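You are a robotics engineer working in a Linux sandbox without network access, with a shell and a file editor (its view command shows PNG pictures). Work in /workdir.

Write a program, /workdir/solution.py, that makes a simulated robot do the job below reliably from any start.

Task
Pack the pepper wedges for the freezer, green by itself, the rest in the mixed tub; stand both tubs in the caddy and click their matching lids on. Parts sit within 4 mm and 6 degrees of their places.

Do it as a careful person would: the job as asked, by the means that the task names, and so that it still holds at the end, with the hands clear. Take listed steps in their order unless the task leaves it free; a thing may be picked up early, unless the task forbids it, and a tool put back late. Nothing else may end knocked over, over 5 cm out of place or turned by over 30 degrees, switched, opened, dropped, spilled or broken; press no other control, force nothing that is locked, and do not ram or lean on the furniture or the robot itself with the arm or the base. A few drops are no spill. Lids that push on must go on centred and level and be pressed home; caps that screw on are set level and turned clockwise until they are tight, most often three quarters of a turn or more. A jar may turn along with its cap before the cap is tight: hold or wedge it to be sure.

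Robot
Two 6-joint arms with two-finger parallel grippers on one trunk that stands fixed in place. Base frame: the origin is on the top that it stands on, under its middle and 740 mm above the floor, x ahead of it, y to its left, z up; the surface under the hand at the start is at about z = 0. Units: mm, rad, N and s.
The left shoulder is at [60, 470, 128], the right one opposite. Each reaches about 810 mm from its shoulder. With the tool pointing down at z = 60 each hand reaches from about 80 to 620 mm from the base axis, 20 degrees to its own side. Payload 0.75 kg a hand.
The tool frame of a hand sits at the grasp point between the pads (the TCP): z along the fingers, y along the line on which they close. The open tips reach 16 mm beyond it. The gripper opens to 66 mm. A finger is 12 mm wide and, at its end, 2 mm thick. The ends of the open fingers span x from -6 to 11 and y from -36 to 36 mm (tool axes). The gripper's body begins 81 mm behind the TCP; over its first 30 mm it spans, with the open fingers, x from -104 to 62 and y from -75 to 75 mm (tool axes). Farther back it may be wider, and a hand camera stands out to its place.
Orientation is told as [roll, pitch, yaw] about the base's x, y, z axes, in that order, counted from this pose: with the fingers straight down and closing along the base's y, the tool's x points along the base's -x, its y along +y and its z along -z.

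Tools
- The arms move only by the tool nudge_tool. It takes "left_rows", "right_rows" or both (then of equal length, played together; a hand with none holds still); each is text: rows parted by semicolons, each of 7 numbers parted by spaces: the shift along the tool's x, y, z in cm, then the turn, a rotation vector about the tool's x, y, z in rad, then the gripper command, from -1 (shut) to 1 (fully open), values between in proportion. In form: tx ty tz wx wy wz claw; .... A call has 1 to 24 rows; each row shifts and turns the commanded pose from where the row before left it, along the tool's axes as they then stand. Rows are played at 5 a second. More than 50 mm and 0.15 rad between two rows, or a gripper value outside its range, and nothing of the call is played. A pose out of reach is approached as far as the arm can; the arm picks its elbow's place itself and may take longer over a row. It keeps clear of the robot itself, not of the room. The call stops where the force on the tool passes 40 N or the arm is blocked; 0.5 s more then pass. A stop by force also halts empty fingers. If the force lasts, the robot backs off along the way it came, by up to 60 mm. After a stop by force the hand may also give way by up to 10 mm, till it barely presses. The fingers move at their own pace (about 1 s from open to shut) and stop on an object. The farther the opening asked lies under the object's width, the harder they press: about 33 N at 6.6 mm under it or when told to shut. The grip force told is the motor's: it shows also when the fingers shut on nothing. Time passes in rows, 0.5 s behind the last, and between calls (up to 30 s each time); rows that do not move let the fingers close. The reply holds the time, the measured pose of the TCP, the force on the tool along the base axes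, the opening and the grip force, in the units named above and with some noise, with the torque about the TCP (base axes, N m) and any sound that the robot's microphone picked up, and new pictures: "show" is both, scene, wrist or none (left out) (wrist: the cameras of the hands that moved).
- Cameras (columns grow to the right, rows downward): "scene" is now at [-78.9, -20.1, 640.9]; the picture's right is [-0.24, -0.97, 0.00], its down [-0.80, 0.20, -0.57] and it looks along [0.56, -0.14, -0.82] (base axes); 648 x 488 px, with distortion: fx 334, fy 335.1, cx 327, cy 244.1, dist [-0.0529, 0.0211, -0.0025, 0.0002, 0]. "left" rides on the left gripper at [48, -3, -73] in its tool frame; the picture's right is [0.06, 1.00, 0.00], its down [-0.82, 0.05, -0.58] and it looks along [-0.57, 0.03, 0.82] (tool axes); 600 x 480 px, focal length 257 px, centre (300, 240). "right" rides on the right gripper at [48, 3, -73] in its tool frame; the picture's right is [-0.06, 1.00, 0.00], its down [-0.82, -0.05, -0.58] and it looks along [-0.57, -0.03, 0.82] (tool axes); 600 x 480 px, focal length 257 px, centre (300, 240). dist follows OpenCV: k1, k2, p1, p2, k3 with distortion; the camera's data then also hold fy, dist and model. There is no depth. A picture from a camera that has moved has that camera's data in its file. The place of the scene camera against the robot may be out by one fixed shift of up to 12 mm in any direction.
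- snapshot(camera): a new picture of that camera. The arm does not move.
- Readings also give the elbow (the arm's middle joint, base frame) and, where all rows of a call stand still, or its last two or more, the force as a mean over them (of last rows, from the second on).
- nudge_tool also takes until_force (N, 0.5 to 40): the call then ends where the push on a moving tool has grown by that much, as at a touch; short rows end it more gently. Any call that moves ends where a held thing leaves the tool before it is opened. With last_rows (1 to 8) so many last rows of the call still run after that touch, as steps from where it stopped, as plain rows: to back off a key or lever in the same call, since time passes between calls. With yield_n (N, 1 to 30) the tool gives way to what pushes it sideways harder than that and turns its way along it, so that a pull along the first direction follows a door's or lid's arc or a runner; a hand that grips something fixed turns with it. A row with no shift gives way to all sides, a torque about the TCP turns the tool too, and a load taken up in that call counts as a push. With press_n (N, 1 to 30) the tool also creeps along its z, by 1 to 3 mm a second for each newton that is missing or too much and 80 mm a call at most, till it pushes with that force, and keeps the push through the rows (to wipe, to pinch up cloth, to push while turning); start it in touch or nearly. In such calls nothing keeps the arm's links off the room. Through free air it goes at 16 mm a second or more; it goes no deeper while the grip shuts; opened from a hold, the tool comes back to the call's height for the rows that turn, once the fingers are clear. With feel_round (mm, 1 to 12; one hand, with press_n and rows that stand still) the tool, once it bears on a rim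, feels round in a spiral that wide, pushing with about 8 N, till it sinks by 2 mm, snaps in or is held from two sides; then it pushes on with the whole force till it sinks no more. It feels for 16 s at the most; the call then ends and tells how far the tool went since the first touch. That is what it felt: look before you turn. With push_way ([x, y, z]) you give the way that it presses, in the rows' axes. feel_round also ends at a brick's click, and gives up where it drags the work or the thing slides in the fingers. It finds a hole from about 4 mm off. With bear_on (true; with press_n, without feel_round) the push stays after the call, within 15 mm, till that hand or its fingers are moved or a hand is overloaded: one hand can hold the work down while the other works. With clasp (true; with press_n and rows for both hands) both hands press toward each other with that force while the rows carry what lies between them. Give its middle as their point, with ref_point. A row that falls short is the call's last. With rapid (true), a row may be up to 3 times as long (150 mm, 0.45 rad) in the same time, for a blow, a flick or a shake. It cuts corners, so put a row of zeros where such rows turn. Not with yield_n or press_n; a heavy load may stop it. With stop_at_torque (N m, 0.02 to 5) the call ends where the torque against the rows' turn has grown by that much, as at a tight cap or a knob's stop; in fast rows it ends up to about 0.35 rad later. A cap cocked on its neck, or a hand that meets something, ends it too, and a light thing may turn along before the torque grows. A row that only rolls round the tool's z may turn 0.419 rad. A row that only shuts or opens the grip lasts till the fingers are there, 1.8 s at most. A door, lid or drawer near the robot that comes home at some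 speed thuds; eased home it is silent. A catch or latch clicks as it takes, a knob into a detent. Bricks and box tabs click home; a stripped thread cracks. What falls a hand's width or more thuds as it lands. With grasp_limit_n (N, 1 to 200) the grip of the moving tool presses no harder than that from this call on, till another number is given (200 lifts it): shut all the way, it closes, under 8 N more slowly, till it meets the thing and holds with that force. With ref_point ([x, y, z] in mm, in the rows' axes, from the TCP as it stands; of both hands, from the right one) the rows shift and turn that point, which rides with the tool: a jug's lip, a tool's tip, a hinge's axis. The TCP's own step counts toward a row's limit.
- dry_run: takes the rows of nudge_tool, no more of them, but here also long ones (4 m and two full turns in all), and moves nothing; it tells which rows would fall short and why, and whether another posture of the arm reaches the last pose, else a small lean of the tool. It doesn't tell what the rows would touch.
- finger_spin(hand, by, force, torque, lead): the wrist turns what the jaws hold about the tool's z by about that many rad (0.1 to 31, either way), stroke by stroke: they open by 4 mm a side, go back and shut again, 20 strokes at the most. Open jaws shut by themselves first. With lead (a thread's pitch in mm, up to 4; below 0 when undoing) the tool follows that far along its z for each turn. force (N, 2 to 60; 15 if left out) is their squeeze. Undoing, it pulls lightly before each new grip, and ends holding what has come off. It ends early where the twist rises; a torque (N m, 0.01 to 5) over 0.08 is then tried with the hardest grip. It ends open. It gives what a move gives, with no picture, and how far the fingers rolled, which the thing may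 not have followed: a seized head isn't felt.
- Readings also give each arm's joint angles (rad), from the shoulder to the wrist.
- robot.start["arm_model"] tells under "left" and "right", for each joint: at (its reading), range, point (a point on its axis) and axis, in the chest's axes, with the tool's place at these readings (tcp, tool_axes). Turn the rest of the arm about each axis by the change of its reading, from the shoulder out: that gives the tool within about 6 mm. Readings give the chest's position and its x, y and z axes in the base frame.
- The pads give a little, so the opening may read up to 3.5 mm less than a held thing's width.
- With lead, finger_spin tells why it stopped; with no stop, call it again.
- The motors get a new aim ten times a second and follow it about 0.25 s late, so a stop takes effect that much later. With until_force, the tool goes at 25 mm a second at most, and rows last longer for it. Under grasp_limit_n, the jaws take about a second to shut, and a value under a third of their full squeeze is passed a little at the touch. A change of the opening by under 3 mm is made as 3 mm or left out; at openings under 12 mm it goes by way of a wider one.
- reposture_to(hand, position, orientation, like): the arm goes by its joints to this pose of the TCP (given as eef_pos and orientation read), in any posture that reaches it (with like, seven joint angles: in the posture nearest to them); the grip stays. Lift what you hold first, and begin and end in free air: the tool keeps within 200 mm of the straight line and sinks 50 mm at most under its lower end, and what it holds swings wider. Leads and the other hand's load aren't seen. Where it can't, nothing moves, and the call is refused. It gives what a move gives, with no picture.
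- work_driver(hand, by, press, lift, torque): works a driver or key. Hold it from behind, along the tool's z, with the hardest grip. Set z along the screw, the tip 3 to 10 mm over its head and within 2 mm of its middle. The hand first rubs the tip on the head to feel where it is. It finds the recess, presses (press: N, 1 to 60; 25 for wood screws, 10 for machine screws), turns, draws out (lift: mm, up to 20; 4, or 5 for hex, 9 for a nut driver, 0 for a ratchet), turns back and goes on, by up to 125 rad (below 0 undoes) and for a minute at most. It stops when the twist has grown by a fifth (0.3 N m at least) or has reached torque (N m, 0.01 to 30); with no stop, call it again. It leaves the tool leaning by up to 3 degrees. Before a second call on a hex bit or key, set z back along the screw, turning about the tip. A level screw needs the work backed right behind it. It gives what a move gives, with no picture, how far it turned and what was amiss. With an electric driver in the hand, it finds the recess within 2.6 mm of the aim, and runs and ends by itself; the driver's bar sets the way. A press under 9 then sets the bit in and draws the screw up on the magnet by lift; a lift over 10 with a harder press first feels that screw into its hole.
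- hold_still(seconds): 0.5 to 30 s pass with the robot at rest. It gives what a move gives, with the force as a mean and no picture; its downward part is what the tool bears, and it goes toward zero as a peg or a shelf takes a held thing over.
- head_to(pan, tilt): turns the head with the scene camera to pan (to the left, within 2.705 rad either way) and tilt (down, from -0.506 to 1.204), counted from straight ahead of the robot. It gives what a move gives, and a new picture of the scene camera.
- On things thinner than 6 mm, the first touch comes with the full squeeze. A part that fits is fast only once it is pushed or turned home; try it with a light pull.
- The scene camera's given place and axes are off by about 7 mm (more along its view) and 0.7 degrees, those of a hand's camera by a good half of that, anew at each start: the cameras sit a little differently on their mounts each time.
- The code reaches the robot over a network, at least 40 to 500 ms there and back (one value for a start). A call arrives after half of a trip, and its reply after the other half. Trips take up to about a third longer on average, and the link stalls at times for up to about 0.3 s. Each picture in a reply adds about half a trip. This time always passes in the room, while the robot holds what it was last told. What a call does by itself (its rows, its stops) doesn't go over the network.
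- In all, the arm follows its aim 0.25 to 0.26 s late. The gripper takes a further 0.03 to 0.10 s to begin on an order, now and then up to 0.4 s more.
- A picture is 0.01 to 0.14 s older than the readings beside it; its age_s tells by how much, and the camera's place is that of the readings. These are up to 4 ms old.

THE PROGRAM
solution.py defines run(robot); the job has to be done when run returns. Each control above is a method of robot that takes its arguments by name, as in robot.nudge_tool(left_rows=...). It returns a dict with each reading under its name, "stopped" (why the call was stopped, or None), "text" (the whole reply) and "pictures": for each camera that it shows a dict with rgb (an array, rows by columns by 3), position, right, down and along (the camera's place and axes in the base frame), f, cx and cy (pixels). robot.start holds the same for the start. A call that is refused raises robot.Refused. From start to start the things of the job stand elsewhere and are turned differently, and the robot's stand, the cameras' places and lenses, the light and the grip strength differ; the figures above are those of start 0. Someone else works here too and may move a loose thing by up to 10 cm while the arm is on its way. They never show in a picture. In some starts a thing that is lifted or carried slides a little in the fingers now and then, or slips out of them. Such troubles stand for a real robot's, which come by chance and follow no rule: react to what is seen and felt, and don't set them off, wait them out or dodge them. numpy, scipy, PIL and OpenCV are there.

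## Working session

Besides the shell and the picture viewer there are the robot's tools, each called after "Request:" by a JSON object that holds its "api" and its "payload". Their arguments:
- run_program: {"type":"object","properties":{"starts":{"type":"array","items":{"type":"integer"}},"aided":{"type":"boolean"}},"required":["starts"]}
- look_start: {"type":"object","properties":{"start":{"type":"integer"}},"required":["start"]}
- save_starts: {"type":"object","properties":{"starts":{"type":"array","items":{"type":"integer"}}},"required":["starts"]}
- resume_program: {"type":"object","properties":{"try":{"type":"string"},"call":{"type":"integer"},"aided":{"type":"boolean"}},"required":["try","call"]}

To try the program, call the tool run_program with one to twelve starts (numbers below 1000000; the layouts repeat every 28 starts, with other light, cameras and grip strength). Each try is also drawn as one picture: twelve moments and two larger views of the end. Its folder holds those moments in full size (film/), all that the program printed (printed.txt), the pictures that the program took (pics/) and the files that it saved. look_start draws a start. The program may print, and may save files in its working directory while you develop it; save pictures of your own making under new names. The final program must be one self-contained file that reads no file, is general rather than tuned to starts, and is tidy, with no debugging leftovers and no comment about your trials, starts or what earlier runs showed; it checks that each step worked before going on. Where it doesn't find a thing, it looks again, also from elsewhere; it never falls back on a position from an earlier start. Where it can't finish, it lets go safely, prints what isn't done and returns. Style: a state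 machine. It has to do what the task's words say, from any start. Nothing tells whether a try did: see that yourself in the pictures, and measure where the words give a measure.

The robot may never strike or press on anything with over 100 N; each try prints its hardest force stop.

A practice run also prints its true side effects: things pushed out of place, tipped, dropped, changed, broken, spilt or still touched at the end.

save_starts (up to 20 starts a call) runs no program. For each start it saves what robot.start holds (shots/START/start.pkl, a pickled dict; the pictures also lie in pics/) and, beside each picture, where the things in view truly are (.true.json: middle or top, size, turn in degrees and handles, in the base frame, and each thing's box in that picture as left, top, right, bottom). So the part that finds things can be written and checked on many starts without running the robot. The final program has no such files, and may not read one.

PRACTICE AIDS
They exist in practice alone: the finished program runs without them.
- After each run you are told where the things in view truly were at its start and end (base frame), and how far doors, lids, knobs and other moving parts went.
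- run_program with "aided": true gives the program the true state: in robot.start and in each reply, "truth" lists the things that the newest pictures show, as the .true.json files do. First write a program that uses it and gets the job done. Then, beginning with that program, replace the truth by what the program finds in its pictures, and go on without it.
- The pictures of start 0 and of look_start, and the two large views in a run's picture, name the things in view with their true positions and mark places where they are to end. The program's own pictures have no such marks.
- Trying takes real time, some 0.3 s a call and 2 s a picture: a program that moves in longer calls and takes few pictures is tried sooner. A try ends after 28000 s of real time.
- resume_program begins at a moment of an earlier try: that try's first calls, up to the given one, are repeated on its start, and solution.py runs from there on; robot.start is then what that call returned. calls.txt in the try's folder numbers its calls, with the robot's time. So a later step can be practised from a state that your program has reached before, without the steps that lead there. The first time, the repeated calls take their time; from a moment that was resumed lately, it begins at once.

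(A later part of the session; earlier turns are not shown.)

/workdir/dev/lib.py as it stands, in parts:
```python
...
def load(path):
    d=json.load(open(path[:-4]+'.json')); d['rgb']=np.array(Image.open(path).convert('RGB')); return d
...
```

```bash
cd /workdir; cat src/00_head.py src/10_view.py; cat dev/lib.py
```

```text
"""Packs pepper wedges into two tubs by colour, stands the tubs in their caddy and clicks the lids on."""
import cv2
import numpy as np
from numpy.linalg import norm
from scipy.spatial.transform import Rotation

# ----------------------------------------------------------------------------- geometry

UP = np.array([0.0, 0.0, 1.0])


def vec(*parts):
    return np.hstack(parts).astype(float)


def unit(v):
    return v / np.maximum(norm(v, axis=-1, keepdims=True), 1e-9)


def turn(rotvec):
    return cv2.Rodrigues(np.asarray(rotvec, float))[0]


def turn_of(matrix):
    return Rotation.from_matrix(matrix).as_rotvec()


def about_z(angle):
    return turn([0, 0, angle])


def heading(angle):
    return np.array([np.cos(angle), np.sin(angle), 0.0])


def bearing(v):
    return np.arctan2(v[1], v[0])


def wrap(angle, period=2 * np.pi):
    return (angle + period / 2) % period - period / 2


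def apart(a, b):
    """Level distance between places."""
    return norm(np.asarray(a)[..., :2] - np.asarray(b)[..., :2], axis=-1)


def swing(a, b):
    """The shortest rotation that takes direction a to direction b."""
    axis = np.cross(unit(a), unit(b))
    return turn(unit(axis) * np.arctan2(norm(axis), unit(a) @ unit(b)))


class Pose:
    """A place p and axes R (as columns)."""

    def __init__(self, p, R=None):
        self.p = np.array(p, float)
        self.R = np.eye(3) if R is None else np.array(R, float)

    def __mul__(self, other):
        return Pose(self.p + self.R @ other.p, self.R @ other.R)

    def inv(self):
        return Pose(-self.R.T @ self.p, self.R.T)

    def of(self, points):
        return np.asarray(points, float) @ self.R.T + self.p

    def shifted(self, by):
        return Pose(self.p + by, self.R)

    @property
    def yaw(self):
        return bearing(self.R[:, 0])

    @property
    def lean(self):
        return np.arccos(np.clip(abs(self.R[2, 2]), 0, 1))


def standing(xy, z=0.0, yaw=0.0):
    return Pose([xy[0], xy[1], z], about_z(yaw))


# ----------------------------------------------------------------------------- pictures

LIGHT, WARM, TINT = 0, 1, 2


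class View:
    """A picture with its camera. Its channels are the logarithms of brightness, of warmth (wood
    against white things) and of tint (red against green), so that shadows do not change a colour."""

    def __init__(self, picture, camera=None):
        axes = np.array([picture["right"], picture["down"], picture["along"]], float).T
        self.camera = camera or Pose(picture["position"], turn(turn_of(axes)))
        self.focal = vec(picture["f"], picture.get("fy", picture["f"]))
        self.centre = vec(picture["cx"], picture["cy"]) - 0.5
        self.dist = np.array(picture.get("dist", np.zeros(5)), float)
        self.rgb = cv2.GaussianBlur(np.asarray(picture["rgb"], np.float32), (0, 0), 0.7)
        r, g, b = np.moveaxis(np.log(self.rgb + 6), -1, 0)
        self.channels = np.dstack([(r + g + b) / 3, r - b, r - 1.7 * g + 0.7 * b])
        self.clear = np.ones(self.rgb.shape[:2], np.float32)

    def project(self, points):
        c = (np.asarray(points, float) - self.camera.p) @ self.camera.R
        x, y = np.moveaxis(np.clip(c[..., :2] / np.maximum(c[..., 2:], 1.0), -2.2, 2.2), -1, 0)
        k1, k2, p1, p2, k3 = self.dist
        r2 = np.minimum(x * x + y * y, 2.5)
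        gain = 1 + r2 * (k1 + r2 * (k2 + r2 * k3))
        u = x * gain + 2 * p1 * x * y + p2 * (r2 + 2 * x * x)
        v = y * gain + 2 * p2 * x * y + p1 * (r2 + 2 * y * y)
        return np.stack([u, v], -1) * self.focal + self.centre

    def rays(self, pixels):
        flat = (np.asarray(pixels, float).reshape(-1, 1, 2) - self.centre) / self.focal
        xy = cv2.undistortPoints(flat, np.eye(3), self.dist)[:, 0]
        return (np.c_[xy, np.ones(len(xy))] @ self.camera.R.T).reshape(np.shape(pixels)[:-1] + (3,))

    def onto(self, pixels, z):
        """Where the pixels' rays meet the level plane at height z."""
        rays = self.rays(pixels)
        return self.camera.p + rays * (z - self.camera.p[2]) / np.minimum(rays[..., 2:], -1e-3)

    @staticmethod
    def sample(image, pixels):
        grid = np.asarray(pixels, np.float32).reshape(-1, np.shape(pixels)[-2], 2)
        got = cv2.remap(image, grid, None, cv2.INTER_LINEAR, borderMode=cv2.BORDER_REPLICATE)
        return got.reshape(np.shape(pixels)[:-1] + image.shape[2:])

    def shows(self, pixels):
        """Which pixels lie in the picture and are not hidden by the fingers."""
        size = np.array(self.clear.shape[::-1])
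        inside = ((pixels > 1) & (pixels < size - 2)).all(-1)
        return inside & (self.sample(self.clear, pixels) > 0.99)


# ----------------------------------------------------------------------------- fitting outlines

def marks(at, along, out, channel, contrast, stripe=False):
    """Rows that tell where a thing shows an edge: its point, direction and outward side, and by
    about how much a channel rises outward. A stripe stands out from at - out to at + out."""
    rows = np.zeros((len(at), 12))
    rows[:, :3], rows[:, 3:6], rows[:, 6:9] = at, along, out
    rows[:, 9:] = channel, contrast, stripe
    return rows


def circle(count):
    angle = (np.arange(count) + 0.5) * 2 * np.pi / count
    radial = np.c_[np.cos(angle), np.sin(angle), np.zeros(count)]
    return radial, np.cross(UP, radial)


def responses(view, pose, rows, reach):
    """How well each mark matches the picture at each half-pixel shift across it."""
    at, out = pose.of(rows[:, :3]), rows[:, 6:9] @ pose.R.T
    pixels = view.project(at)
    along = unit(view.project(at + 0.5 * rows[:, 3:6] @ pose.R.T) - pixels)
    across = np.c_[along[:, 1], -along[:, 0]]
    width = ((view.project(at + out) - pixels) * across).sum(1)
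    across *= np.where(width < 0, -1, 1)[:, None]
    shifts = np.arange(-reach, reach + 0.01, 0.5)
    index = np.arange(len(rows)), slice(None), rows[:, 9].astype(int)

    def level(offset):
        line = pixels[:, None] + (shifts + offset[:, None])[..., None] * across[:, None]
        return sum(view.sample(view.channels, line + k * along[:, None])[index] for k in (-1.5, 0, 1.5)) / 3

    stripe = rows[:, 11] > 0
    edge = np.where(stripe, np.maximum(np.abs(width), 1.0), 0)
    rise = level(edge + 1.1) - level(edge - 1.1)
    if stripe.any():
        fall = level(-edge - 1.1) - level(-edge + 1.1)
        both = -(rise + fall) / 2 / rows[:, 10:11]
        weaker = np.minimum(-rise / rows[:, 10:11], -fall / rows[:, 10:11])
        match = np.where(stripe[:, None], (both + weaker) / 2, rise / rows[:, 10:11])
    else:
        match = rise / rows[:, 10:11]
    room = (edge + 3)[:, None] * across
    shown = view.shows(pixels - room) & view.shows(pixels + room)
    return pixels, across, shifts, match, shown


def find_edges(view, pose, rows, reach):
    """The picture's nearest good edge for each mark: its pixel, its normal and a weight."""
    pixels, across, shifts, match, shown = responses(view, pose, rows, reach)
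    peak = np.zeros_like(match, bool)
    peak[:, 1:-1] = (match[:, 1:-1] >= match[:, :-2]) & (match[:, 1:-1] > match[:, 2:])
    merit = np.where(peak, np.tanh(0.7 * match) * (1 - 0.4 * (shifts / reach) ** 2), -1)
    best = np.clip(merit.argmax(1), 1, len(shifts) - 2)
    i = np.arange(len(rows))
    a, b, c = match[i, best - 1], match[i, best], match[i, best + 1]
    shift = shifts[best] + 0.5 * np.clip((c - a) / np.maximum(4 * b - 2 * a - 2 * c, 1e-6), -0.5, 0.5)
    weight = np.where(shown & peak[i, best] & (b > 0.3), np.minimum(b, 1), 0)
    return pixels + shift[:, None] * across, across, weight, shown


class Fit:
    """A thing's pose as found in a picture, the share of its marks in view, the share of those that
    matched, and the standard errors of its place and of its turn."""

    def __init__(self, pose, shown, matched, errors):
        self.pose, self.shown, self.matched, self.errors = pose, shown, matched, errors

    @property
    def merit(self):
        return self.matched * np.sqrt(self.shown)


def fit_outline(view, shape, guess, slack, reaches=(8, 6, 4, 3, 2, 2)):
    """Moves a shape from the guess till its marks lie on the picture's edges. slack holds how far the
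    guess may be out along x, y, z (mm) and about them (rad). shape(eye) gives the marks seen from eye."""
    state, slack = np.zeros(6), np.maximum(np.array(slack, float), 1e-5)

    def posed(s):
        return Pose(guess.p + s[:3], turn(s[3:]) @ guess.R)

    steps = np.diag([0.1, 0.1, 0.1, 1e-3, 1e-3, 1e-3])
    for reach in reaches:
        rows = shape(posed(state).inv().of(view.camera.p))
        edges, across, weight, shown = find_edges(view, posed(state), rows, reach)

        def misses(s):
            return ((view.project(posed(s).of(rows[:, :3])) - edges) * across).sum(1)

        miss = misses(state)
        slope = np.array([(misses(state + step) - miss) / step.max() for step in steps]).T
        change = np.zeros(6)
        for scale in (0.5, 0.35, 0.25, 0.25):
            trust = weight / (1 + ((miss + slope @ change) / (scale * reach)) ** 2) ** 2
            normal = slope.T @ (slope * trust[:, None]) + np.diag(slack ** -2.0)
            change = -np.linalg.solve(normal, slope.T @ (trust * miss) + state / slack ** 2)
        state = state + change
    matched = (weight * (np.abs(miss + slope @ change) < 1.0)).sum() / max(shown.sum(), 1)
    return Fit(posed(state), shown.mean(), matched, np.sqrt(np.diag(np.linalg.inv(normal))))

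import glob, json, pickle, sys, os
sys.path.insert(0,'/workdir/dev')
from PIL import Image
for _f in sorted(glob.glob('/workdir/src/[0-9]*.py')): exec(compile(open(_f).read(),_f,'exec'))
np.set_printoptions(linewidth=200,suppress=True,precision=2)
def load(path):
    d=json.load(open(path[:-4]+'.json')); d['rgb']=np.array(Image.open(path).convert('RGB')); return d
def draw(view,items,scale=2,crop=None,text=''):
    im=cv2.resize(np.clip(view.rgb,0,255).astype(np.uint8)[...,::-1],None,fx=scale,fy=scale,interpolation=cv2.INTER_CUBIC).copy()
    for pose,shape in items:
        rows=shape(pose.inv().of(view.camera.p)); e,a,w,s=find_edges(view,pose,rows,2)
        px=view.project(pose.of(rows[:,:3]))
        for p,q,ww,ss in zip(px,e,w,s):
            col=(255,0,0) if not ss else (0,255,0) if ww>0 and norm(p-q)<1 else (0,0,255)
            cv2.circle(im,tuple(np.round((p+.5)*scale-.5).astype(int)),1,col,-1)
    if crop is not None: im=im[int(crop[1]*scale):int(crop[3]*scale),int(crop[0]*scale):int(crop[2]*scale)].copy()
    cv2.putText(im,text,(3,12),0,.45,(0,255,255)); return im
def tile(ims,cols,out='tmp/a.png'):
    h=max(i.shape[0] for i in ims); w=max(i.shape[1] for i in ims); rows=-(-len(ims)//cols)
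    W=np.zeros((h*rows,w*cols,3),np.uint8)
    for k,i in enumerate(ims): W[k//cols*h:k//cols*h+i.shape[0],k%cols*w:k%cols*w+i.shape[1]]=i
    cv2.imwrite(out,W)
def bundle(obs,make,g0,slack,iters=6,reach=3):
    """obs: list of [view,pose]; make(g)->shape; fits shape numbers g with the poses."""
    from scipy.optimize import least_squares
    g=np.array(g0,float)
    for it in range(iters):
        E=[]
        for o in obs:
            o[1]=fit_outline(o[0],make(g),o[1],slack,(reach+2,reach,reach)).pose
            eye=o[1].inv().of(o[0].camera.p); rows=make(g)(eye); E.append((eye,)+find_edges(o[0],o[1],rows,reach if it<iters-2 else 2))
        def res(x):
            out=[]
            for k,(o,(eye,e,a,w,s)) in enumerate(zip(obs,E)):
                d=x[len(g)+6*k:len(g)+6*k+6]; P=Pose(o[1].p+d[:3],turn(d[3:]/100)@o[1].R)
                rows=make(x[:len(g)],g)(eye)
                out.append(((o[0].project(P.of(rows[:,:3]))-e)*a).sum(1)*np.sqrt(w)); out.append(d*.02)
            return np.concatenate(out+[(x[:len(g)]-g0)*.1])
        r=least_squares(res,np.r_[g,np.zeros(6*len(obs))],loss='cauchy',f_scale=.5,max_nfev=12)
        g=r.x[:len(g)].copy()
        for k,o in enumerate(obs):
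            d=r.x[len(g)+6*k:len(g)+6*k+6]; o[1]=Pose(o[1].p+d[:3],turn(d[3:]/100)@o[1].R)
        print(g,'rms',np.sqrt(np.mean(np.minimum(r.fun**2,1))).round(3))
    return g
```

Request:
{"api": "resume_program", "payload": {"try": "007_start0", "call": 72, "aided": true}}

```text
start 0: the program ran to its end; ended at 198 s after 88 calls; force stops 0; side effects: fz mixed lid is still touched; picture: runs/008_start0/film.png
truly, at the start (base frame, mm): freezer caddy middle [166.0, -111.0, 11.0], turned 180.0 degrees; green pepper tub middle [156.0, -266.0, 27.0], turned 61.0 degrees; mixed pepper tub middle [327.0, -264.0, 27.0], turned -104.0 degrees; green pepper wedge middle [204.0, 3.0, 12.0], turned -147.0 degrees; green pepper wedge middle [309.0, 240.0, 8.0], turned -129.0 degrees; green pepper wedge middle [392.0, 49.0, 18.0], turned -97.0 degrees; red pepper wedge middle [156.0, 138.0, 8.0], turned 143.0 degrees; orange pepper wedge middle [254.0, 31.0, 18.0], turned -43.0 degrees; yellow pepper wedge middle [401.0, 95.0, 18.0], turned 5.0 degrees; tub lid middle [437.0, -400.0, 13.0], turned -174.0 degrees; tub lid middle [235.0, -458.0, 13.0], turned -26.0 degrees; small white chopping board middle [313.0, 80.0, 5.0], turned -78.0 degrees; leaflet middle [572.0, -102.0, 133.0], turned -92.0 degrees; rice ball middle [393.0, 329.0, 23.0], turned 50.0 degrees; rice ball middle [323.0, 339.0, 23.0], turned -20.0 degrees; rice ball middle [253.0, 329.0, 23.0], turned -90.0 degrees
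truly, at the end (base frame, mm): freezer caddy middle [154.0, -110.0, 11.0], turned 175.0 degrees; green pepper tub middle [156.0, -266.0, 27.0], turned 61.0 degrees; mixed pepper tub middle [209.0, -115.0, 31.0], turned -93.0 degrees; green pepper wedge middle [204.0, 3.0, 12.0], turned -147.0 degrees; green pepper wedge middle [309.0, 240.0, 8.0], turned -129.0 degrees; green pepper wedge middle [392.0, 49.0, 18.0], turned -97.0 degrees; red pepper wedge middle [156.0, 138.0, 8.0], turned 143.0 degrees; orange pepper wedge middle [254.0, 31.0, 18.0], turned -43.0 degrees; yellow pepper wedge middle [401.0, 95.0, 18.0], turned 5.0 degrees; tub lid middle [437.0, -400.0, 13.0], turned -174.0 degrees; tub lid middle [212.0, -110.0, 80.0], turned 1.0 degrees; small white chopping board middle [313.0, 80.0, 5.0], turned -78.0 degrees; rice ball middle [253.0, 329.0, 23.0], turned -90.0 degrees; rice ball middle [323.0, 339.0, 23.0], turned -20.0 degrees; oblong plate middle [323.0, 334.0, 6.0], turned -90.0 degrees; rice ball middle [393.0, 329.0, 23.0], turned 50.0 degrees
off [ 1.4 -2.8 18.7]
0 (2, 0) hover [ 1.  1. 49.] 1 tub [ 224. -110.   31.]
      -> [ 3.  6. 42.] 2 tub [ 224. -110.   31.] caddy [ 166. -111.   11.] [227.9, -107.6, 91.6] 78.2 None None 
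0 (0, -2) hover [ 0. -1. 51.] 1 tub [ 223. -111.   31.]
      -> [ 0.  1. 36.] 1 tub [ 225. -109.   31.] caddy [ 167. -111.   11.] [225.9, -112.0, 85.4] 86.2 None None 
0 (-3, 0) hover [-4.  0. 48.] 1 tub [ 224. -109.   31.]
      -> [-4.  5. 39.] 1 tub [ 225. -109.   31.] caddy [ 167. -111.   11.] [222.0, -107.7, 88.9] 94.2 None None 
0 (0, 3.5) hover [-1.  3. 49.] 2 tub [ 224. -110.   31.]
      -> [-1.  3. 38.] 2 tub [ 225. -110.   31.] caddy [ 167. -111.   11.] [224.6, -109.9, 87.6] 102.2 None None 
0 (4, -3) hover [ 4. -2. 49.] 2 tub [ 224. -110.   31.]
      -> [ 5. -2. 39.] 0 tub [ 224. -109.   32.] caddy [ 167. -111.   11.] [230.7, -114.1, 89.6] 109.4 None None 
1 (2, 2) hover [ 2.  3. 50.] 1 tub [ 223. -111.   31.]
      -> [ 4.  8. 39.] 2 tub [ 217. -114.   31.] caddy [ 162. -110.   11.] [222.4, -110.0, 88.2] 133.7 None None head pan, tilt: [-0.244, 0.962]
1 (-3, 0) hover [-3.  0. 50.] 3 tub [ 216. -115.   31.]
      -> [ 1.  1. 35.] 1 tub [ 223. -111.   31.] caddy [ 163. -108.   11.] [225.0, -113.9, 83.6] 151.1 stopped in row 12 (right hand): it sank and bears again, or is held from two sides; the commanded pose is now the measured one None stopped in row 12 (right hand): it sank and bears again, or is held from two sides; the commanded pose is now the measured one
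1 (0, -4.5) hover [ 1. -3. 51.] 2 tub [ 223. -111.   31.]
      -> [-1.  0. 35.] 0 tub [ 221. -113.   31.] caddy [ 166. -109.   11.] [221.8, -116.2, 82.9] 175.0 None None head pan, tilt: [-0.244, 0.962]
1 (5, 3) hover [ 5.  4. 52.] 1 tub [ 218. -113.   31.]
      -> [ 5.  5. 38.] 4 tub [ 210. -115.   31.] caddy [ 155. -110.   11.] [216.6, -113.6, 85.8] 196.7 None None head pan, tilt: [-0.244, 0.962]
```

```bash
cd /workdir; cat dev/geo_caddy.py dev/geo_tub.py dev/geo_fing.py dev/geo_lid.py dev/sheet.py
```

```text
from lib import *
def slab(length,width,r,step=6):
    pts=[];nrm=[]
    for k in range(4):
        Rk=about_z(k*np.pi/2); a,b=(length,width) if k%2==0 else (width,length)
        n=int((width if k%2==0 else length)/step)
        for t in (np.arange(n)+.5)/n*2-1: pts.append(Rk@[a/2,t*(b/2-r),0]); nrm.append(Rk[:,0])
        for t in (.2,.5,.8): h=heading(t*np.pi/2); pts.append(Rk@(vec(a/2-r,b/2-r,0)+r*h)); nrm.append(Rk@h)
    return np.array(pts),np.array(nrm)
def make(g,ref=None):
    ref=g if ref is None else ref
    def shape(eye):
        half,ro,ri,H,rc,hb=g
        rad,tan=circle(60); out=[]
        for s in (-1,1):
            c=vec(s*half,0,H); c0=vec(s*ref[0],0,ref[3])
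            out.append(marks(c+ro*rad,tan,rad,LIGHT,-.12)); out.append(marks(c+ri*rad,tan,rad,LIGHT,.12))
            face=(unit(eye-c0-48*rad)*rad).sum(1)
            m=face<-.3; out.append(marks((c+ri*rad+UP*(hb-H))[m],tan[m],rad[m],LIGHT,-.1))
        p,n=slab(226,112,rc); p0,_=slab(226,112,ref[4])
        face=((eye-p0)*n).sum(1)>0; p[:,2]=np.where(face,0,hb)
        top=eye+(p0-eye)*((22-eye[2])/(0-eye[2]))
        m=(np.minimum(apart(top,[57,0]),apart(top,[-57,0]))>54)
        out.append(marks(p[m],np.cross(UP,n[m]),n[m],WARM,.2))
        return np.vstack(out)
    return shape
obs=[]
g0=[55,50,46,22,20,4]
for f in ['004_start0/pics/022_right','004_start0/pics/026_right','006_start0/pics/084_left','006_start0/pics/087_left','007_start0/pics/029_left']:
    v=View(load('runs/'+f+'.png')); best=None
    for dx in range(-12,13,6):
        for dy in range(-18,19,6):
            ft=fit_outline(v,make(g0),standing([166+dx,-111+dy]),[20,20,10,.05,.05,.05])
            if best is None or ft.merit>best.merit: best=ft
    print(f,best.pose.p,best.matched); obs.append([v,best.pose])
for s in (1,3,4,6,10,15,22):
    v=View(load(f'shots/{s}/pics/000_right.png')); t=[a for a in json.load(open(f'shots/{s}/pics/000_scene.true.json'))['things'] if 'caddy' in a['name']][0]; best=None
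    for dx in range(-24,25,8):
        for dy in range(-24,25,8):
            ft=fit_outline(v,make(g0),standing(vec(t['centre'])+[dx,dy,0],0,np.radians(t['yaw'])),[20,20,10,.05,.05,.05])
            if best is None or ft.merit>best.merit: best=ft
    print(s,best.pose.p-t['centre']+[0,0,11],np.degrees(turn_of(best.pose.R@about_z(-np.radians(t['yaw'])))),best.matched,best.shown)
    if best.shown>.7 and best.matched>.4: obs.append([v,best.pose])
g=bundle(obs,make,g0,[20,20,10,.05,.05,.05])
for v,p in obs: print(p.p,np.degrees(p.lean))
tile([draw(v,[(p,make(g))],1.1,(0,0,600,330)) for v,p in obs[:9]],3)
from lib import *
def make_for(sign):
  def make(g,ref=None):
    ref=g if ref is None else ref
    def shape(eye):
        rb,z0,z1,rin,rband=g; rt=49
        rad,tan=circle(72); r=lambda z:rb+(rt-rb)*z/54
        wall=unit(rad*54-UP*(49-ref[0])); face=(unit(eye-rad*47-UP*43)*wall).sum(1); out=[]
        m=np.abs(face)>.12
        zm=(z0+z1)/2; h=(z1-z0)/2
        out.append(marks((rad*(r(zm)+rband)+UP*zm)[m],tan[m],((rad*(rt-rb)/54+UP)*h)[m],TINT,sign*.08,True))
        m=face<-.1; out.append(marks((rad*rt+UP*54)[m],tan[m],rad[m],WARM,.06))
        m=face>.1; out.append(marks((rad*rb)[m],tan[m],rad[m],WARM,.06))
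        m=face<-.15; out.append(marks((rad*rin+UP*2)[m],tan[m],rad[m],WARM,.06))
        return np.vstack(out)
    return shape
  return make
g0=[42,39,46,40,0]; make=make_for(1); obs=[]
for f,c in [('007_start0/pics/029_left',(295,-103,122)),('007_start0/pics/010_right',(327,-264,0)),('007_start0/pics/015_right',(327,-264,0)),('006_start0/pics/060_left',(258,-304,0)),('004_start0/pics/018_right',(327,-264,0)),('004_start0/pics/010_right',(327,-264,0))]+[(s,None) for s in (1,4,6,12,20)]:
    if c is None:
        c=[a for a in json.load(open(f'shots/{f}/pics/000_scene.true.json'))['things'] if 'mixed' in a['name']][0]['centre'][:2]+[0]; v=View(load(f'shots/{f}/pics/000_right.png'))
    else: v=View(load('runs/'+f+'.png'))
    best=None
    for dx in range(-16,17,8):
        for dy in range(-16,17,8):
            ft=fit_outline(v,make(g0),Pose(vec(c)+[dx,dy,0]),[20,20,10,.05,.05,0])
            if best is None or ft.merit>best.merit: best=ft
    print(f,best.pose.p-c,best.matched,best.shown); obs.append([v,best.pose])
g=bundle(obs,make,g0,[20,20,10,.05,.05,0])
ims=[]
for v,p in obs:
    print(p.p,np.degrees(p.lean)); px=v.project(p.of(np.vstack([circle(20)[0]*55+UP*z for z in(0,56)]))); lo=np.maximum(px.min(0),0); hi=px.max(0)
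    ims.append(draw(v,[(p,make(g))],400/max(hi-lo),(*lo,*hi)))
tile(ims,4)
from lib import *
from scipy.optimize import least_squares
import scipy.sparse as sp
def toolpose(d,h): return Pose(d[h+'_eef_pos'],Rotation.from_euler('xyz',d[h+'_orientation']).as_matrix()@np.diag([-1,1,-1]))
def fingers(g,w):
    ax,bx,ox,oy,ix,iy,gap,az,bz=g; out=[]
    for s in (-1,1):
        A=vec(ax,s*(w/2+gap),az); B=vec(bx,s*(w/2+gap),bz); O=vec(ox,s*oy,-1); I=vec(ix,s*iy,-1)
        t=np.linspace(.2,.8,6)[:,None]; out.append(marks(A+(B-A)*t,B-A,[0,-s,0],LIGHT,.6))
        t=np.linspace(3,22,10)[:,None]; out.append(marks(A+O*t,O,[1,0,.5],LIGHT,.6))
        t=np.linspace(3,22,10)[:,None]; out.append(marks(B+I*t,I,[0,-s,0],LIGHT,.6))
    return np.vstack(out)
g=np.array([8.5,-3.3,.19,.48,-.3,0.05,.3,16,16]); obs=[]; M={}; N=len(g)
for s in range(28):
    d=pickle.load(open(f'shots/{s}/start.pkl','rb'))
    for h in('left','right'):
        v=View(d['pictures'][h]); v.camera=toolpose(d,h).inv()*v.camera; obs.append([v,66,len(M)]); M[len(M)]=Pose([0,0,0])
for f,w in [('006_start0/pics/007_right',36),('007_start0/pics/047_right',19.9),('007_start0/pics/105_right',39.8),('006_start0/pics/010_right',36),('004_start0/pics/006_right',66)]:
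    obs.append([View(load('runs/'+f+'.png'),obs[1][0].camera),w,1])
for it in range(4):
    mer=[]
    for k in M:
        v,w,_=obs[k]; c=[fit_outline(v,lambda e:fingers(g,w),Pose([dx,dy,0]),[3,3,3,.005,.005,.005],(12,8,5,3,2)) for dx in(-4,0,4) for dy in(-3,3)]
        b=max(c,key=lambda f:f.merit); M[k]=b.pose; mer.append(b.merit)
    print('merit',np.sort(mer)[[0,1,2,5,28]])
    E=[find_edges(v,M[k],fingers(g,w),5 if it<2 else 3) for v,w,k in obs]
    def res(x):
        o=[]; F={w:fingers(x[:N],w)[:,:3] for w in set(o[1] for o in obs)}
        for (v,w,k),(e,a,wt,s) in zip(obs,E):
            d=x[N+6*k:N+6+6*k]; o.append(((v.project(Pose(d[:3],turn(d[3:]/100)).of(F[w]))-e)*a).sum(1)*np.sqrt(wt))
        return np.concatenate(o+[(x[N:].reshape(-1,6)*[.15,.15,.15,1.2,1.2,1.2]).ravel(),[x[5]*10,x[6]*.2]])
    S=np.zeros((52*len(obs)+6*len(M)+2,N+6*len(M))); S[:,:N]=1
    for i,(v,w,k) in enumerate(obs): S[52*i:52*i+52,N+6*k:N+6*k+6]=1
    S[52*len(obs):-2,N:]=np.eye(6*len(M))
    x=np.concatenate([g]+[np.r_[M[k].p,turn_of(M[k].R)*100] for k in M])
    from scipy.optimize._numdiff import approx_derivative, group_columns
    G=group_columns(S)
    for j in range(6):
        f=res(x); J=approx_derivative(res,x,method='2-point',abs_step=1e-4,sparsity=(sp.csr_matrix(S),G)).toarray(); W=1/(1+(f/.7)**2); W[52*len(obs):]=1
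        x-=np.linalg.solve(J.T@(J*W[:,None]),J.T@(W*f))
    g=x[:N]; D=x[N:].reshape(-1,6); print(np.round(g,3).tolist(),np.sqrt(np.mean(np.minimum(f**2,1))).round(2),D.mean(0),D.std(0))
print(D[:4]); print(np.abs(D).max(0))
from lib import *
def make_for(ch,con):
  def make(g,ref=None):
    def shape(eye):
        rad,tan=circle(72); face=((eye-rad*53-UP*5)*rad).sum(1)>0
        return marks(rad*53+np.where(face,0,g[0])[:,None]*UP,tan,rad,ch,con)
    return shape
  return make
obs=[]; make=make_for(TINT,.3)
for f,c in [('006_start0/pics/060_left',(300,-96,140)),('006_start0/pics/063_left',(300,-96,141)),('006_start0/pics/043_right',(437,-400,0)),('006_start0/pics/047_right',(437,-400,0)),('006_start0/pics/049_right',(437,-400,0)),('006_start0/pics/053_right',(437,-401,92)),('006_start0/pics/056_right',(300,-97,140)),('004_start0/pics/031_right',(437,-400,0)),('004_start0/pics/034_right',(437,-400,0))]:
    v=View(load('runs/'+f+'.png')); v.clear=cv2.erode((v.rgb.max(2)>42).astype(np.float32),np.ones((5,5))); 
    if 'left' in f: continue
    c=[fit_outline(v,make([10]),Pose(vec(c)+[dx,dy,0]),[10,10,10,.05,.05,0],(12,8,5,3,2)) for dx in(-6,0,6) for dy in(-6,0,6)]
    b=max(c,key=lambda f:f.merit); print(f,b.pose.p,np.degrees(turn_of(b.pose.R)),b.matched,b.shown,b.errors*[1,1,1,57,57,57])
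    t=v.camera.inv()*b.pose; print('    in cam',t.p,t.R[:,2]*100)
    obs.append([v,b.pose])
# plan view of the handle
v,p=obs[0]; ims=[]
for z in (10,26):
    gx,gy=np.meshgrid(np.arange(-60,60,.25),np.arange(-60,60,.25)); P=p.of(np.dstack([gx,gy,np.full_like(gx,z)])); im=np.clip(v.sample(v.rgb,v.project(P))*2,0,255).astype(np.uint8)[...,::-1].copy()
    for k in range(0,480,40): im[k,::4]=255; im[::4,k]=255
    ims.append(im)
tile(ims,2)
import sys
from PIL import Image, ImageDraw
def sheet(files,out,cols=3,scale=1.0,crop=None):
    ims=[Image.open(f).convert('RGB') for f in files]
    if crop: ims=[i.crop(crop) for i in ims]
    w=int(max(i.width for i in ims)*scale); h=int(max(i.height for i in ims)*scale)
    rows=(len(ims)+cols-1)//cols
    W=Image.new('RGB',(w*cols,h*rows))
    for k,(i,f) in enumerate(zip(ims,files)):
        j=i.resize((int(i.width*scale),int(i.height*scale)),Image.LANCZOS)
        ImageDraw.Draw(j).text((3,j.height-12),f.split('/')[-1][:-4],fill=(255,255,0))
        W.paste(j,((k%cols)*w,(k//cols)*h))
    W.save(out)
if __name__=='__main__':
    out,cols,scale,crop=sys.argv[1:5]
    sheet(sys.argv[5:],out,int(cols),float(scale),None if crop=='-' else tuple(map(int,crop.split(','))))
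```

```bash
cd /workdir
head -c 1500 runs/008_start0/calls.txt; echo; python3 dev/sheet.py tmp/a.png 3 1.0 - shots/{1,5,9,14,19,26}/pics/000_scene.png; ls runs/004_start0/pics/*.png | tr '\n' ' ' | sed 's/runs.004_start0.pics.//g'
```

```text
1 2.0 s nudge_tool
2 3.4 s nudge_tool
3 5.0 s nudge_tool
4 5.7 s nudge_tool
5 6.5 s nudge_tool
6 7.3 s nudge_tool
7 7.3 s snapshot
8 8.2 s nudge_tool
9 8.2 s snapshot
10 9.9 s nudge_tool
11 10.7 s nudge_tool
12 11.4 s nudge_tool
13 11.5 s snapshot
14 13.1 s nudge_tool
15 13.2 s snapshot
16 14.6 s nudge_tool
17 14.7 s snapshot
18 16.3 s nudge_tool
19 17.1 s nudge_tool
20 17.9 s nudge_tool
21 18.7 s nudge_tool
22 18.7 s snapshot
23 23.3 s nudge_tool
24 24.1 s nudge_tool
25 24.2 s snapshot
26 28.6 s nudge_tool
27 29.8 s nudge_tool
28 30.6 s nudge_tool
29 30.6 s snapshot
30 31.4 s nudge_tool
31 32.2 s nudge_tool
32 33.0 s nudge_tool
33 33.1 s snapshot
34 34.6 s nudge_tool
35 35.4 s nudge_tool
36 36.2 s nudge_tool
37 37.0 s nudge_tool
38 38.2 s nudge_tool
39 38.2 s snapshot
40 39.5 s nudge_tool
41 39.5 s snapshot
42 40.5 s nudge_tool
43 40.6 s snapshot
44 42.0 s nudge_tool
45 44.2 s nudge_tool
46 45.2 s nudge_tool
47 46.0 s nudge_tool
48 46.8 s nudge_tool
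49 46.8 s snapshot
50 47.9 s nudge_tool
51 48.8 s nudge_tool
52 49.6 s nudge_tool
53 50.4 s nudge_tool
54 51.2 s nudge_tool
55 51.3 s snapshot
56 52.7 s nudge_tool
57 53.5 s nudge_tool
58 54.3 s nudge_tool
59 55.6 s nudge_tool
60 56.8 s nudge_tool
61 59.2 s nudge_tool
62 60.0 s nudge_tool
63 60.8 s nudge_tool
64 61.7 s nudge_tool
65 61.7 s snapshot
66 62.6 s nudge_tool
67 62.6 s snapshot
68 63.5 s nudge_tool
69 64.3 s nudge_tool
70 65.1 s nudge_tool
71 65.9 s nudge_tool
72 66.0 s snapshot
73 70.0 s nudge_tool
74 70.8 s nudge_tool
000_left.png 000_right.png 000_scene.png 006_right.png 010_right.png 014_right.png 018_right.png 022_right.png 026_right.png 031_right.png 034_right.png 039_left.png 042_left.png 047_left.png 050_left.png 055_left.png 058_left.png 063_left.png 066_left.png 
```

View /workdir/tmp/a.png

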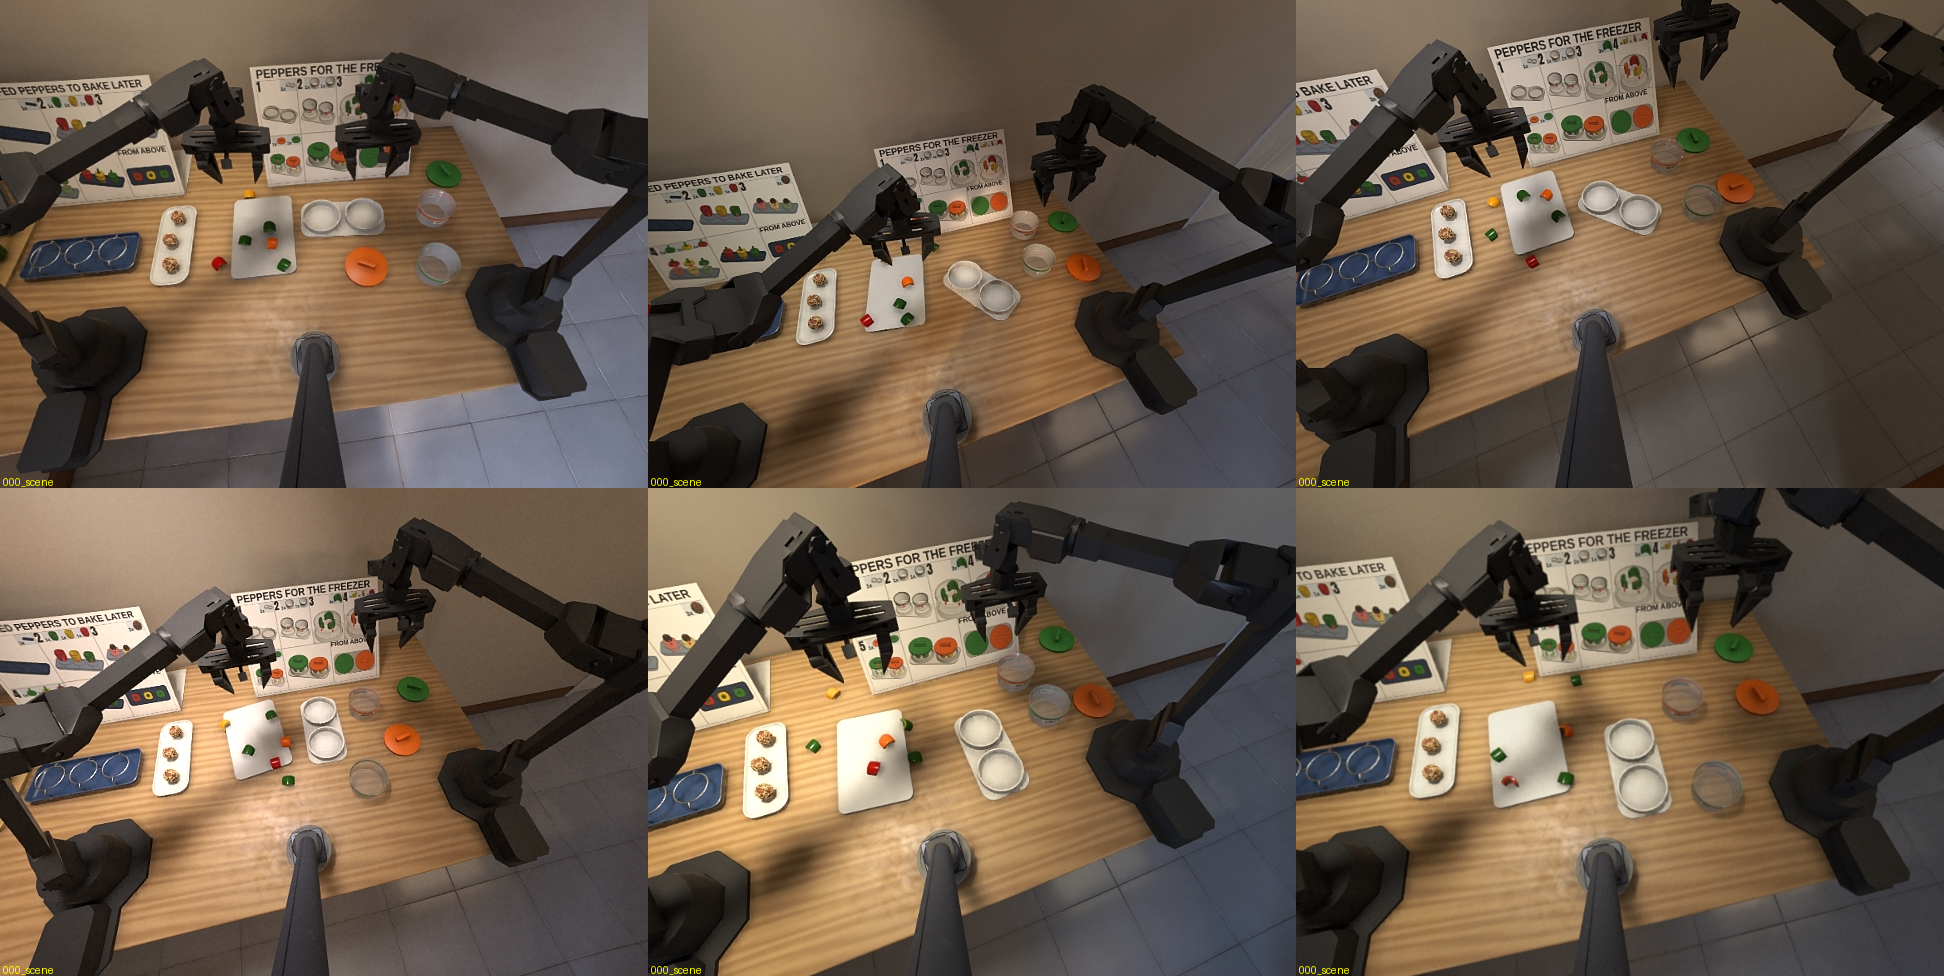

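```bash
cd /workdir; python3 dev/sheet.py tmp/a.png 3 1.0 - runs/004_start0/pics/{039,042,047,050,055,058}_left.png; python3 - <<'E'
import json,pickle,numpy as np
d=pickle.load(open('shots/0/start.pkl','rb')); print(d['arm_model']['right']); print([k for k in d])
for s in range(28):
    T=json.load(open(f'shots/{s}/pics/000_scene.true.json'))['things']
    D=lambda p,sg:np.hypot(p[0]-60,p[1]-sg*470)
    W=[a for a in T if 'wedge' in a['name']]; L=[a for a in T if a['name']=='tub lid']; B=[a for a in T if a['name'].endswith('pepper tub')]; C=[a for a in T if 'caddy' in a['name']][0]
    y=np.radians(C['yaw']); wells=[np.array(C['centre'][:2])+k*57*np.array([np.cos(y),np.sin(y)]) for k in(-1,1)]
    print(s,len(W),'wedge far %.0f'%max(min(D(a['centre'],1),D(a['centre'],-1)) for a in W),'n right',sum(D(a['centre'],-1)<585 for a in W),'lids',[int(D(a['centre'],-1)) for a in L],'tubs',[int(D(a['centre'],-1)) for a in B],'wells',[int(D(w,-1)) for w in wells],[(a['tilt'],a['foot_top_z']) for a in W if not 80<a['tilt']<100 or a['foot_top_z'][1]-a['foot_top_z'][0]>17])
E
```

```text
{'at': [0.69028, 0.05149, 0.0, 1.45159, -0.00087, 1.64689, 0.69063], 'range': [[-3.05433, 3.05433], [-1.81514, 1.22173], [0.0, 0.0], [0.03491, 3.10669], [-3.05433, 3.05433], [-1.8326, 2.19911], [-3.05433, 3.05433]], 'point': [[60.0, -470.0, -48.0], [60.0, -470.0, 0.0], [60.0, -470.0, 0.0], [117.7, -422.3, 296.6], [271.6, -295.2, 310.1], [348.5, -231.7, 316.9], [347.9, -232.3, 212.1]], 'axis': [[0.0, 0.0, 1.0], [-0.6368, 0.771, 0.0], [0.0, 0.0, 0.0], [-0.6368, 0.771, 0.0], [0.7693, 0.6353, 0.0677], [-0.6367, 0.7711, -0.0008], [-0.0059, -0.006, -1.0]], 'slides': [False, False, False, False, False, False, False], 'tcp': [347.4, -232.9, 117.1], 'tool_axes': [[-1.0, 0.0012, 0.0051], [0.0011, 1.0, -0.006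], [-0.0051, -0.006, -1.0]]}
['stopped', 'text', 't', 'left_eef_pos', 'left_orientation', 'left_force', 'left_torque', 'left_gripper_width', 'left_gripper_force', 'left_joint angles', 'left_elbow', 'right_eef_pos', 'right_orientation', 'right_force', 'right_torque', 'right_gripper_width', 'right_gripper_force', 'right_joint angles', 'right_elbow', 'chest position', 'chest axes', 'head pan, tilt', 'pictures', 'arm_model']
0 6 wedge far 536 n right 2 lids [383, 175] tubs [225, 337] wells [394, 362] [(90, [-1.0, 26.0])]
1 6 wedge far 516 n right 1 lids [418, 353] tubs [196, 298] wells [511, 418] []
2 6 wedge far 570 n right 3 lids [470, 159] tubs [245, 356] wells [384, 424] []
3 6 wedge far 557 n right 3 lids [441, 222] tubs [204, 352] wells [429, 350] [(0, [10.0, 37.0]), (90, [-1.0, 26.0])]
4 6 wedge far 546 n right 1 lids [481, 375] tubs [179, 299] wells [503, 417] [(0, [10.0, 37.0])]
5 6 wedge far 578 n right 3 lids [407, 200] tubs [272, 412] wells [323, 432] []
6 6 wedge far 527 n right 1 lids [429, 191] tubs [188, 337] wells [398, 493] [(0, [10.0, 37.0]), (0, [10.0, 37.0]), (91, [-2.0, 27.0])]
7 6 wedge far 609 n right 2 lids [385, 207] tubs [224, 472] wells [418, 324] [(90, [-1.0, 26.0])]
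8 6 wedge far 510 n right 1 lids [441, 189] tubs [191, 358] wells [387, 457] [(0, [10.0, 37.0])]
9 6 wedge far 572 n right 1 lids [392, 181] tubs [186, 359] wells [330, 443] []
10 6 wedge far 588 n right 1 lids [480, 274] tubs [245, 343] wells [479, 390] [(90, [-1.0, 26.0]), (90, [-1.0, 26.0]), (91, [-2.0, 26.0]), (90, [-1.0, 26.0])]
11 6 wedge far 563 n right 1 lids [430, 244] tubs [236, 374] wells [449, 415] [(90, [-1.0, 26.0]), (91, [-2.0, 27.0]), (105, [-3.0, 27.0])]
12 6 wedge far 556 n right 2 lids [387, 182] tubs [215, 408] wells [424, 483] [(0, [10.0, 37.0])]
13 6 wedge far 502 n right 3 lids [377, 170] tubs [243, 254] wells [432, 474] []
14 6 wedge far 540 n right 3 lids [353, 233] tubs [302, 387] wells [489, 427] [(114, [-3.0, 33.0])]
15 6 wedge far 541 n right 2 lids [492, 167] tubs [212, 337] wells [446, 355] []
16 6 wedge far 560 n right 1 lids [364, 204] tubs [255, 384] wells [467, 381] [(0, [0.0, 27.0])]
17 6 wedge far 600 n right 4 lids [542, 189] tubs [236, 394] wells [486, 408] []
18 6 wedge far 597 n right 0 lids [534, 297] tubs [268, 397] wells [521, 439] []
19 6 wedge far 539 n right 3 lids [415, 180] tubs [231, 357] wells [311, 362] [(90, [-1.0, 24.0]), (149, [-5.0, 27.0])]
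20 6 wedge far 503 n right 1 lids [426, 207] tubs [250, 386] wells [378, 367] []
21 6 wedge far 562 n right 2 lids [412, 254] tubs [300, 388] wells [474, 537] [(90, [-1.0, 26.0]), (0, [10.0, 37.0])]
22 6 wedge far 512 n right 2 lids [452, 253] tubs [249, 370] wells [332, 435] [(91, [-2.0, 27.0]), (90, [-1.0, 26.0])]
23 6 wedge far 546 n right 1 lids [400, 163] tubs [230, 355] wells [405, 407] [(90, [-1.0, 26.0])]
24 6 wedge far 533 n right 0 lids [425, 186] tubs [196, 361] wells [496, 404] []
25 6 wedge far 619 n right 2 lids [514, 297] tubs [248, 391] wells [535, 450] []
26 6 wedge far 614 n right 2 lids [426, 258] tubs [232, 355] wells [417, 378] [(1, [10.0, 36.0]), (148, [-5.0, 27.0])]
27 6 wedge far 567 n right 4 lids [531, 191] tubs [261, 394] wells [450, 379] [(90, [-1.0, 26.0]), (0, [0.0, 27.0])]
```

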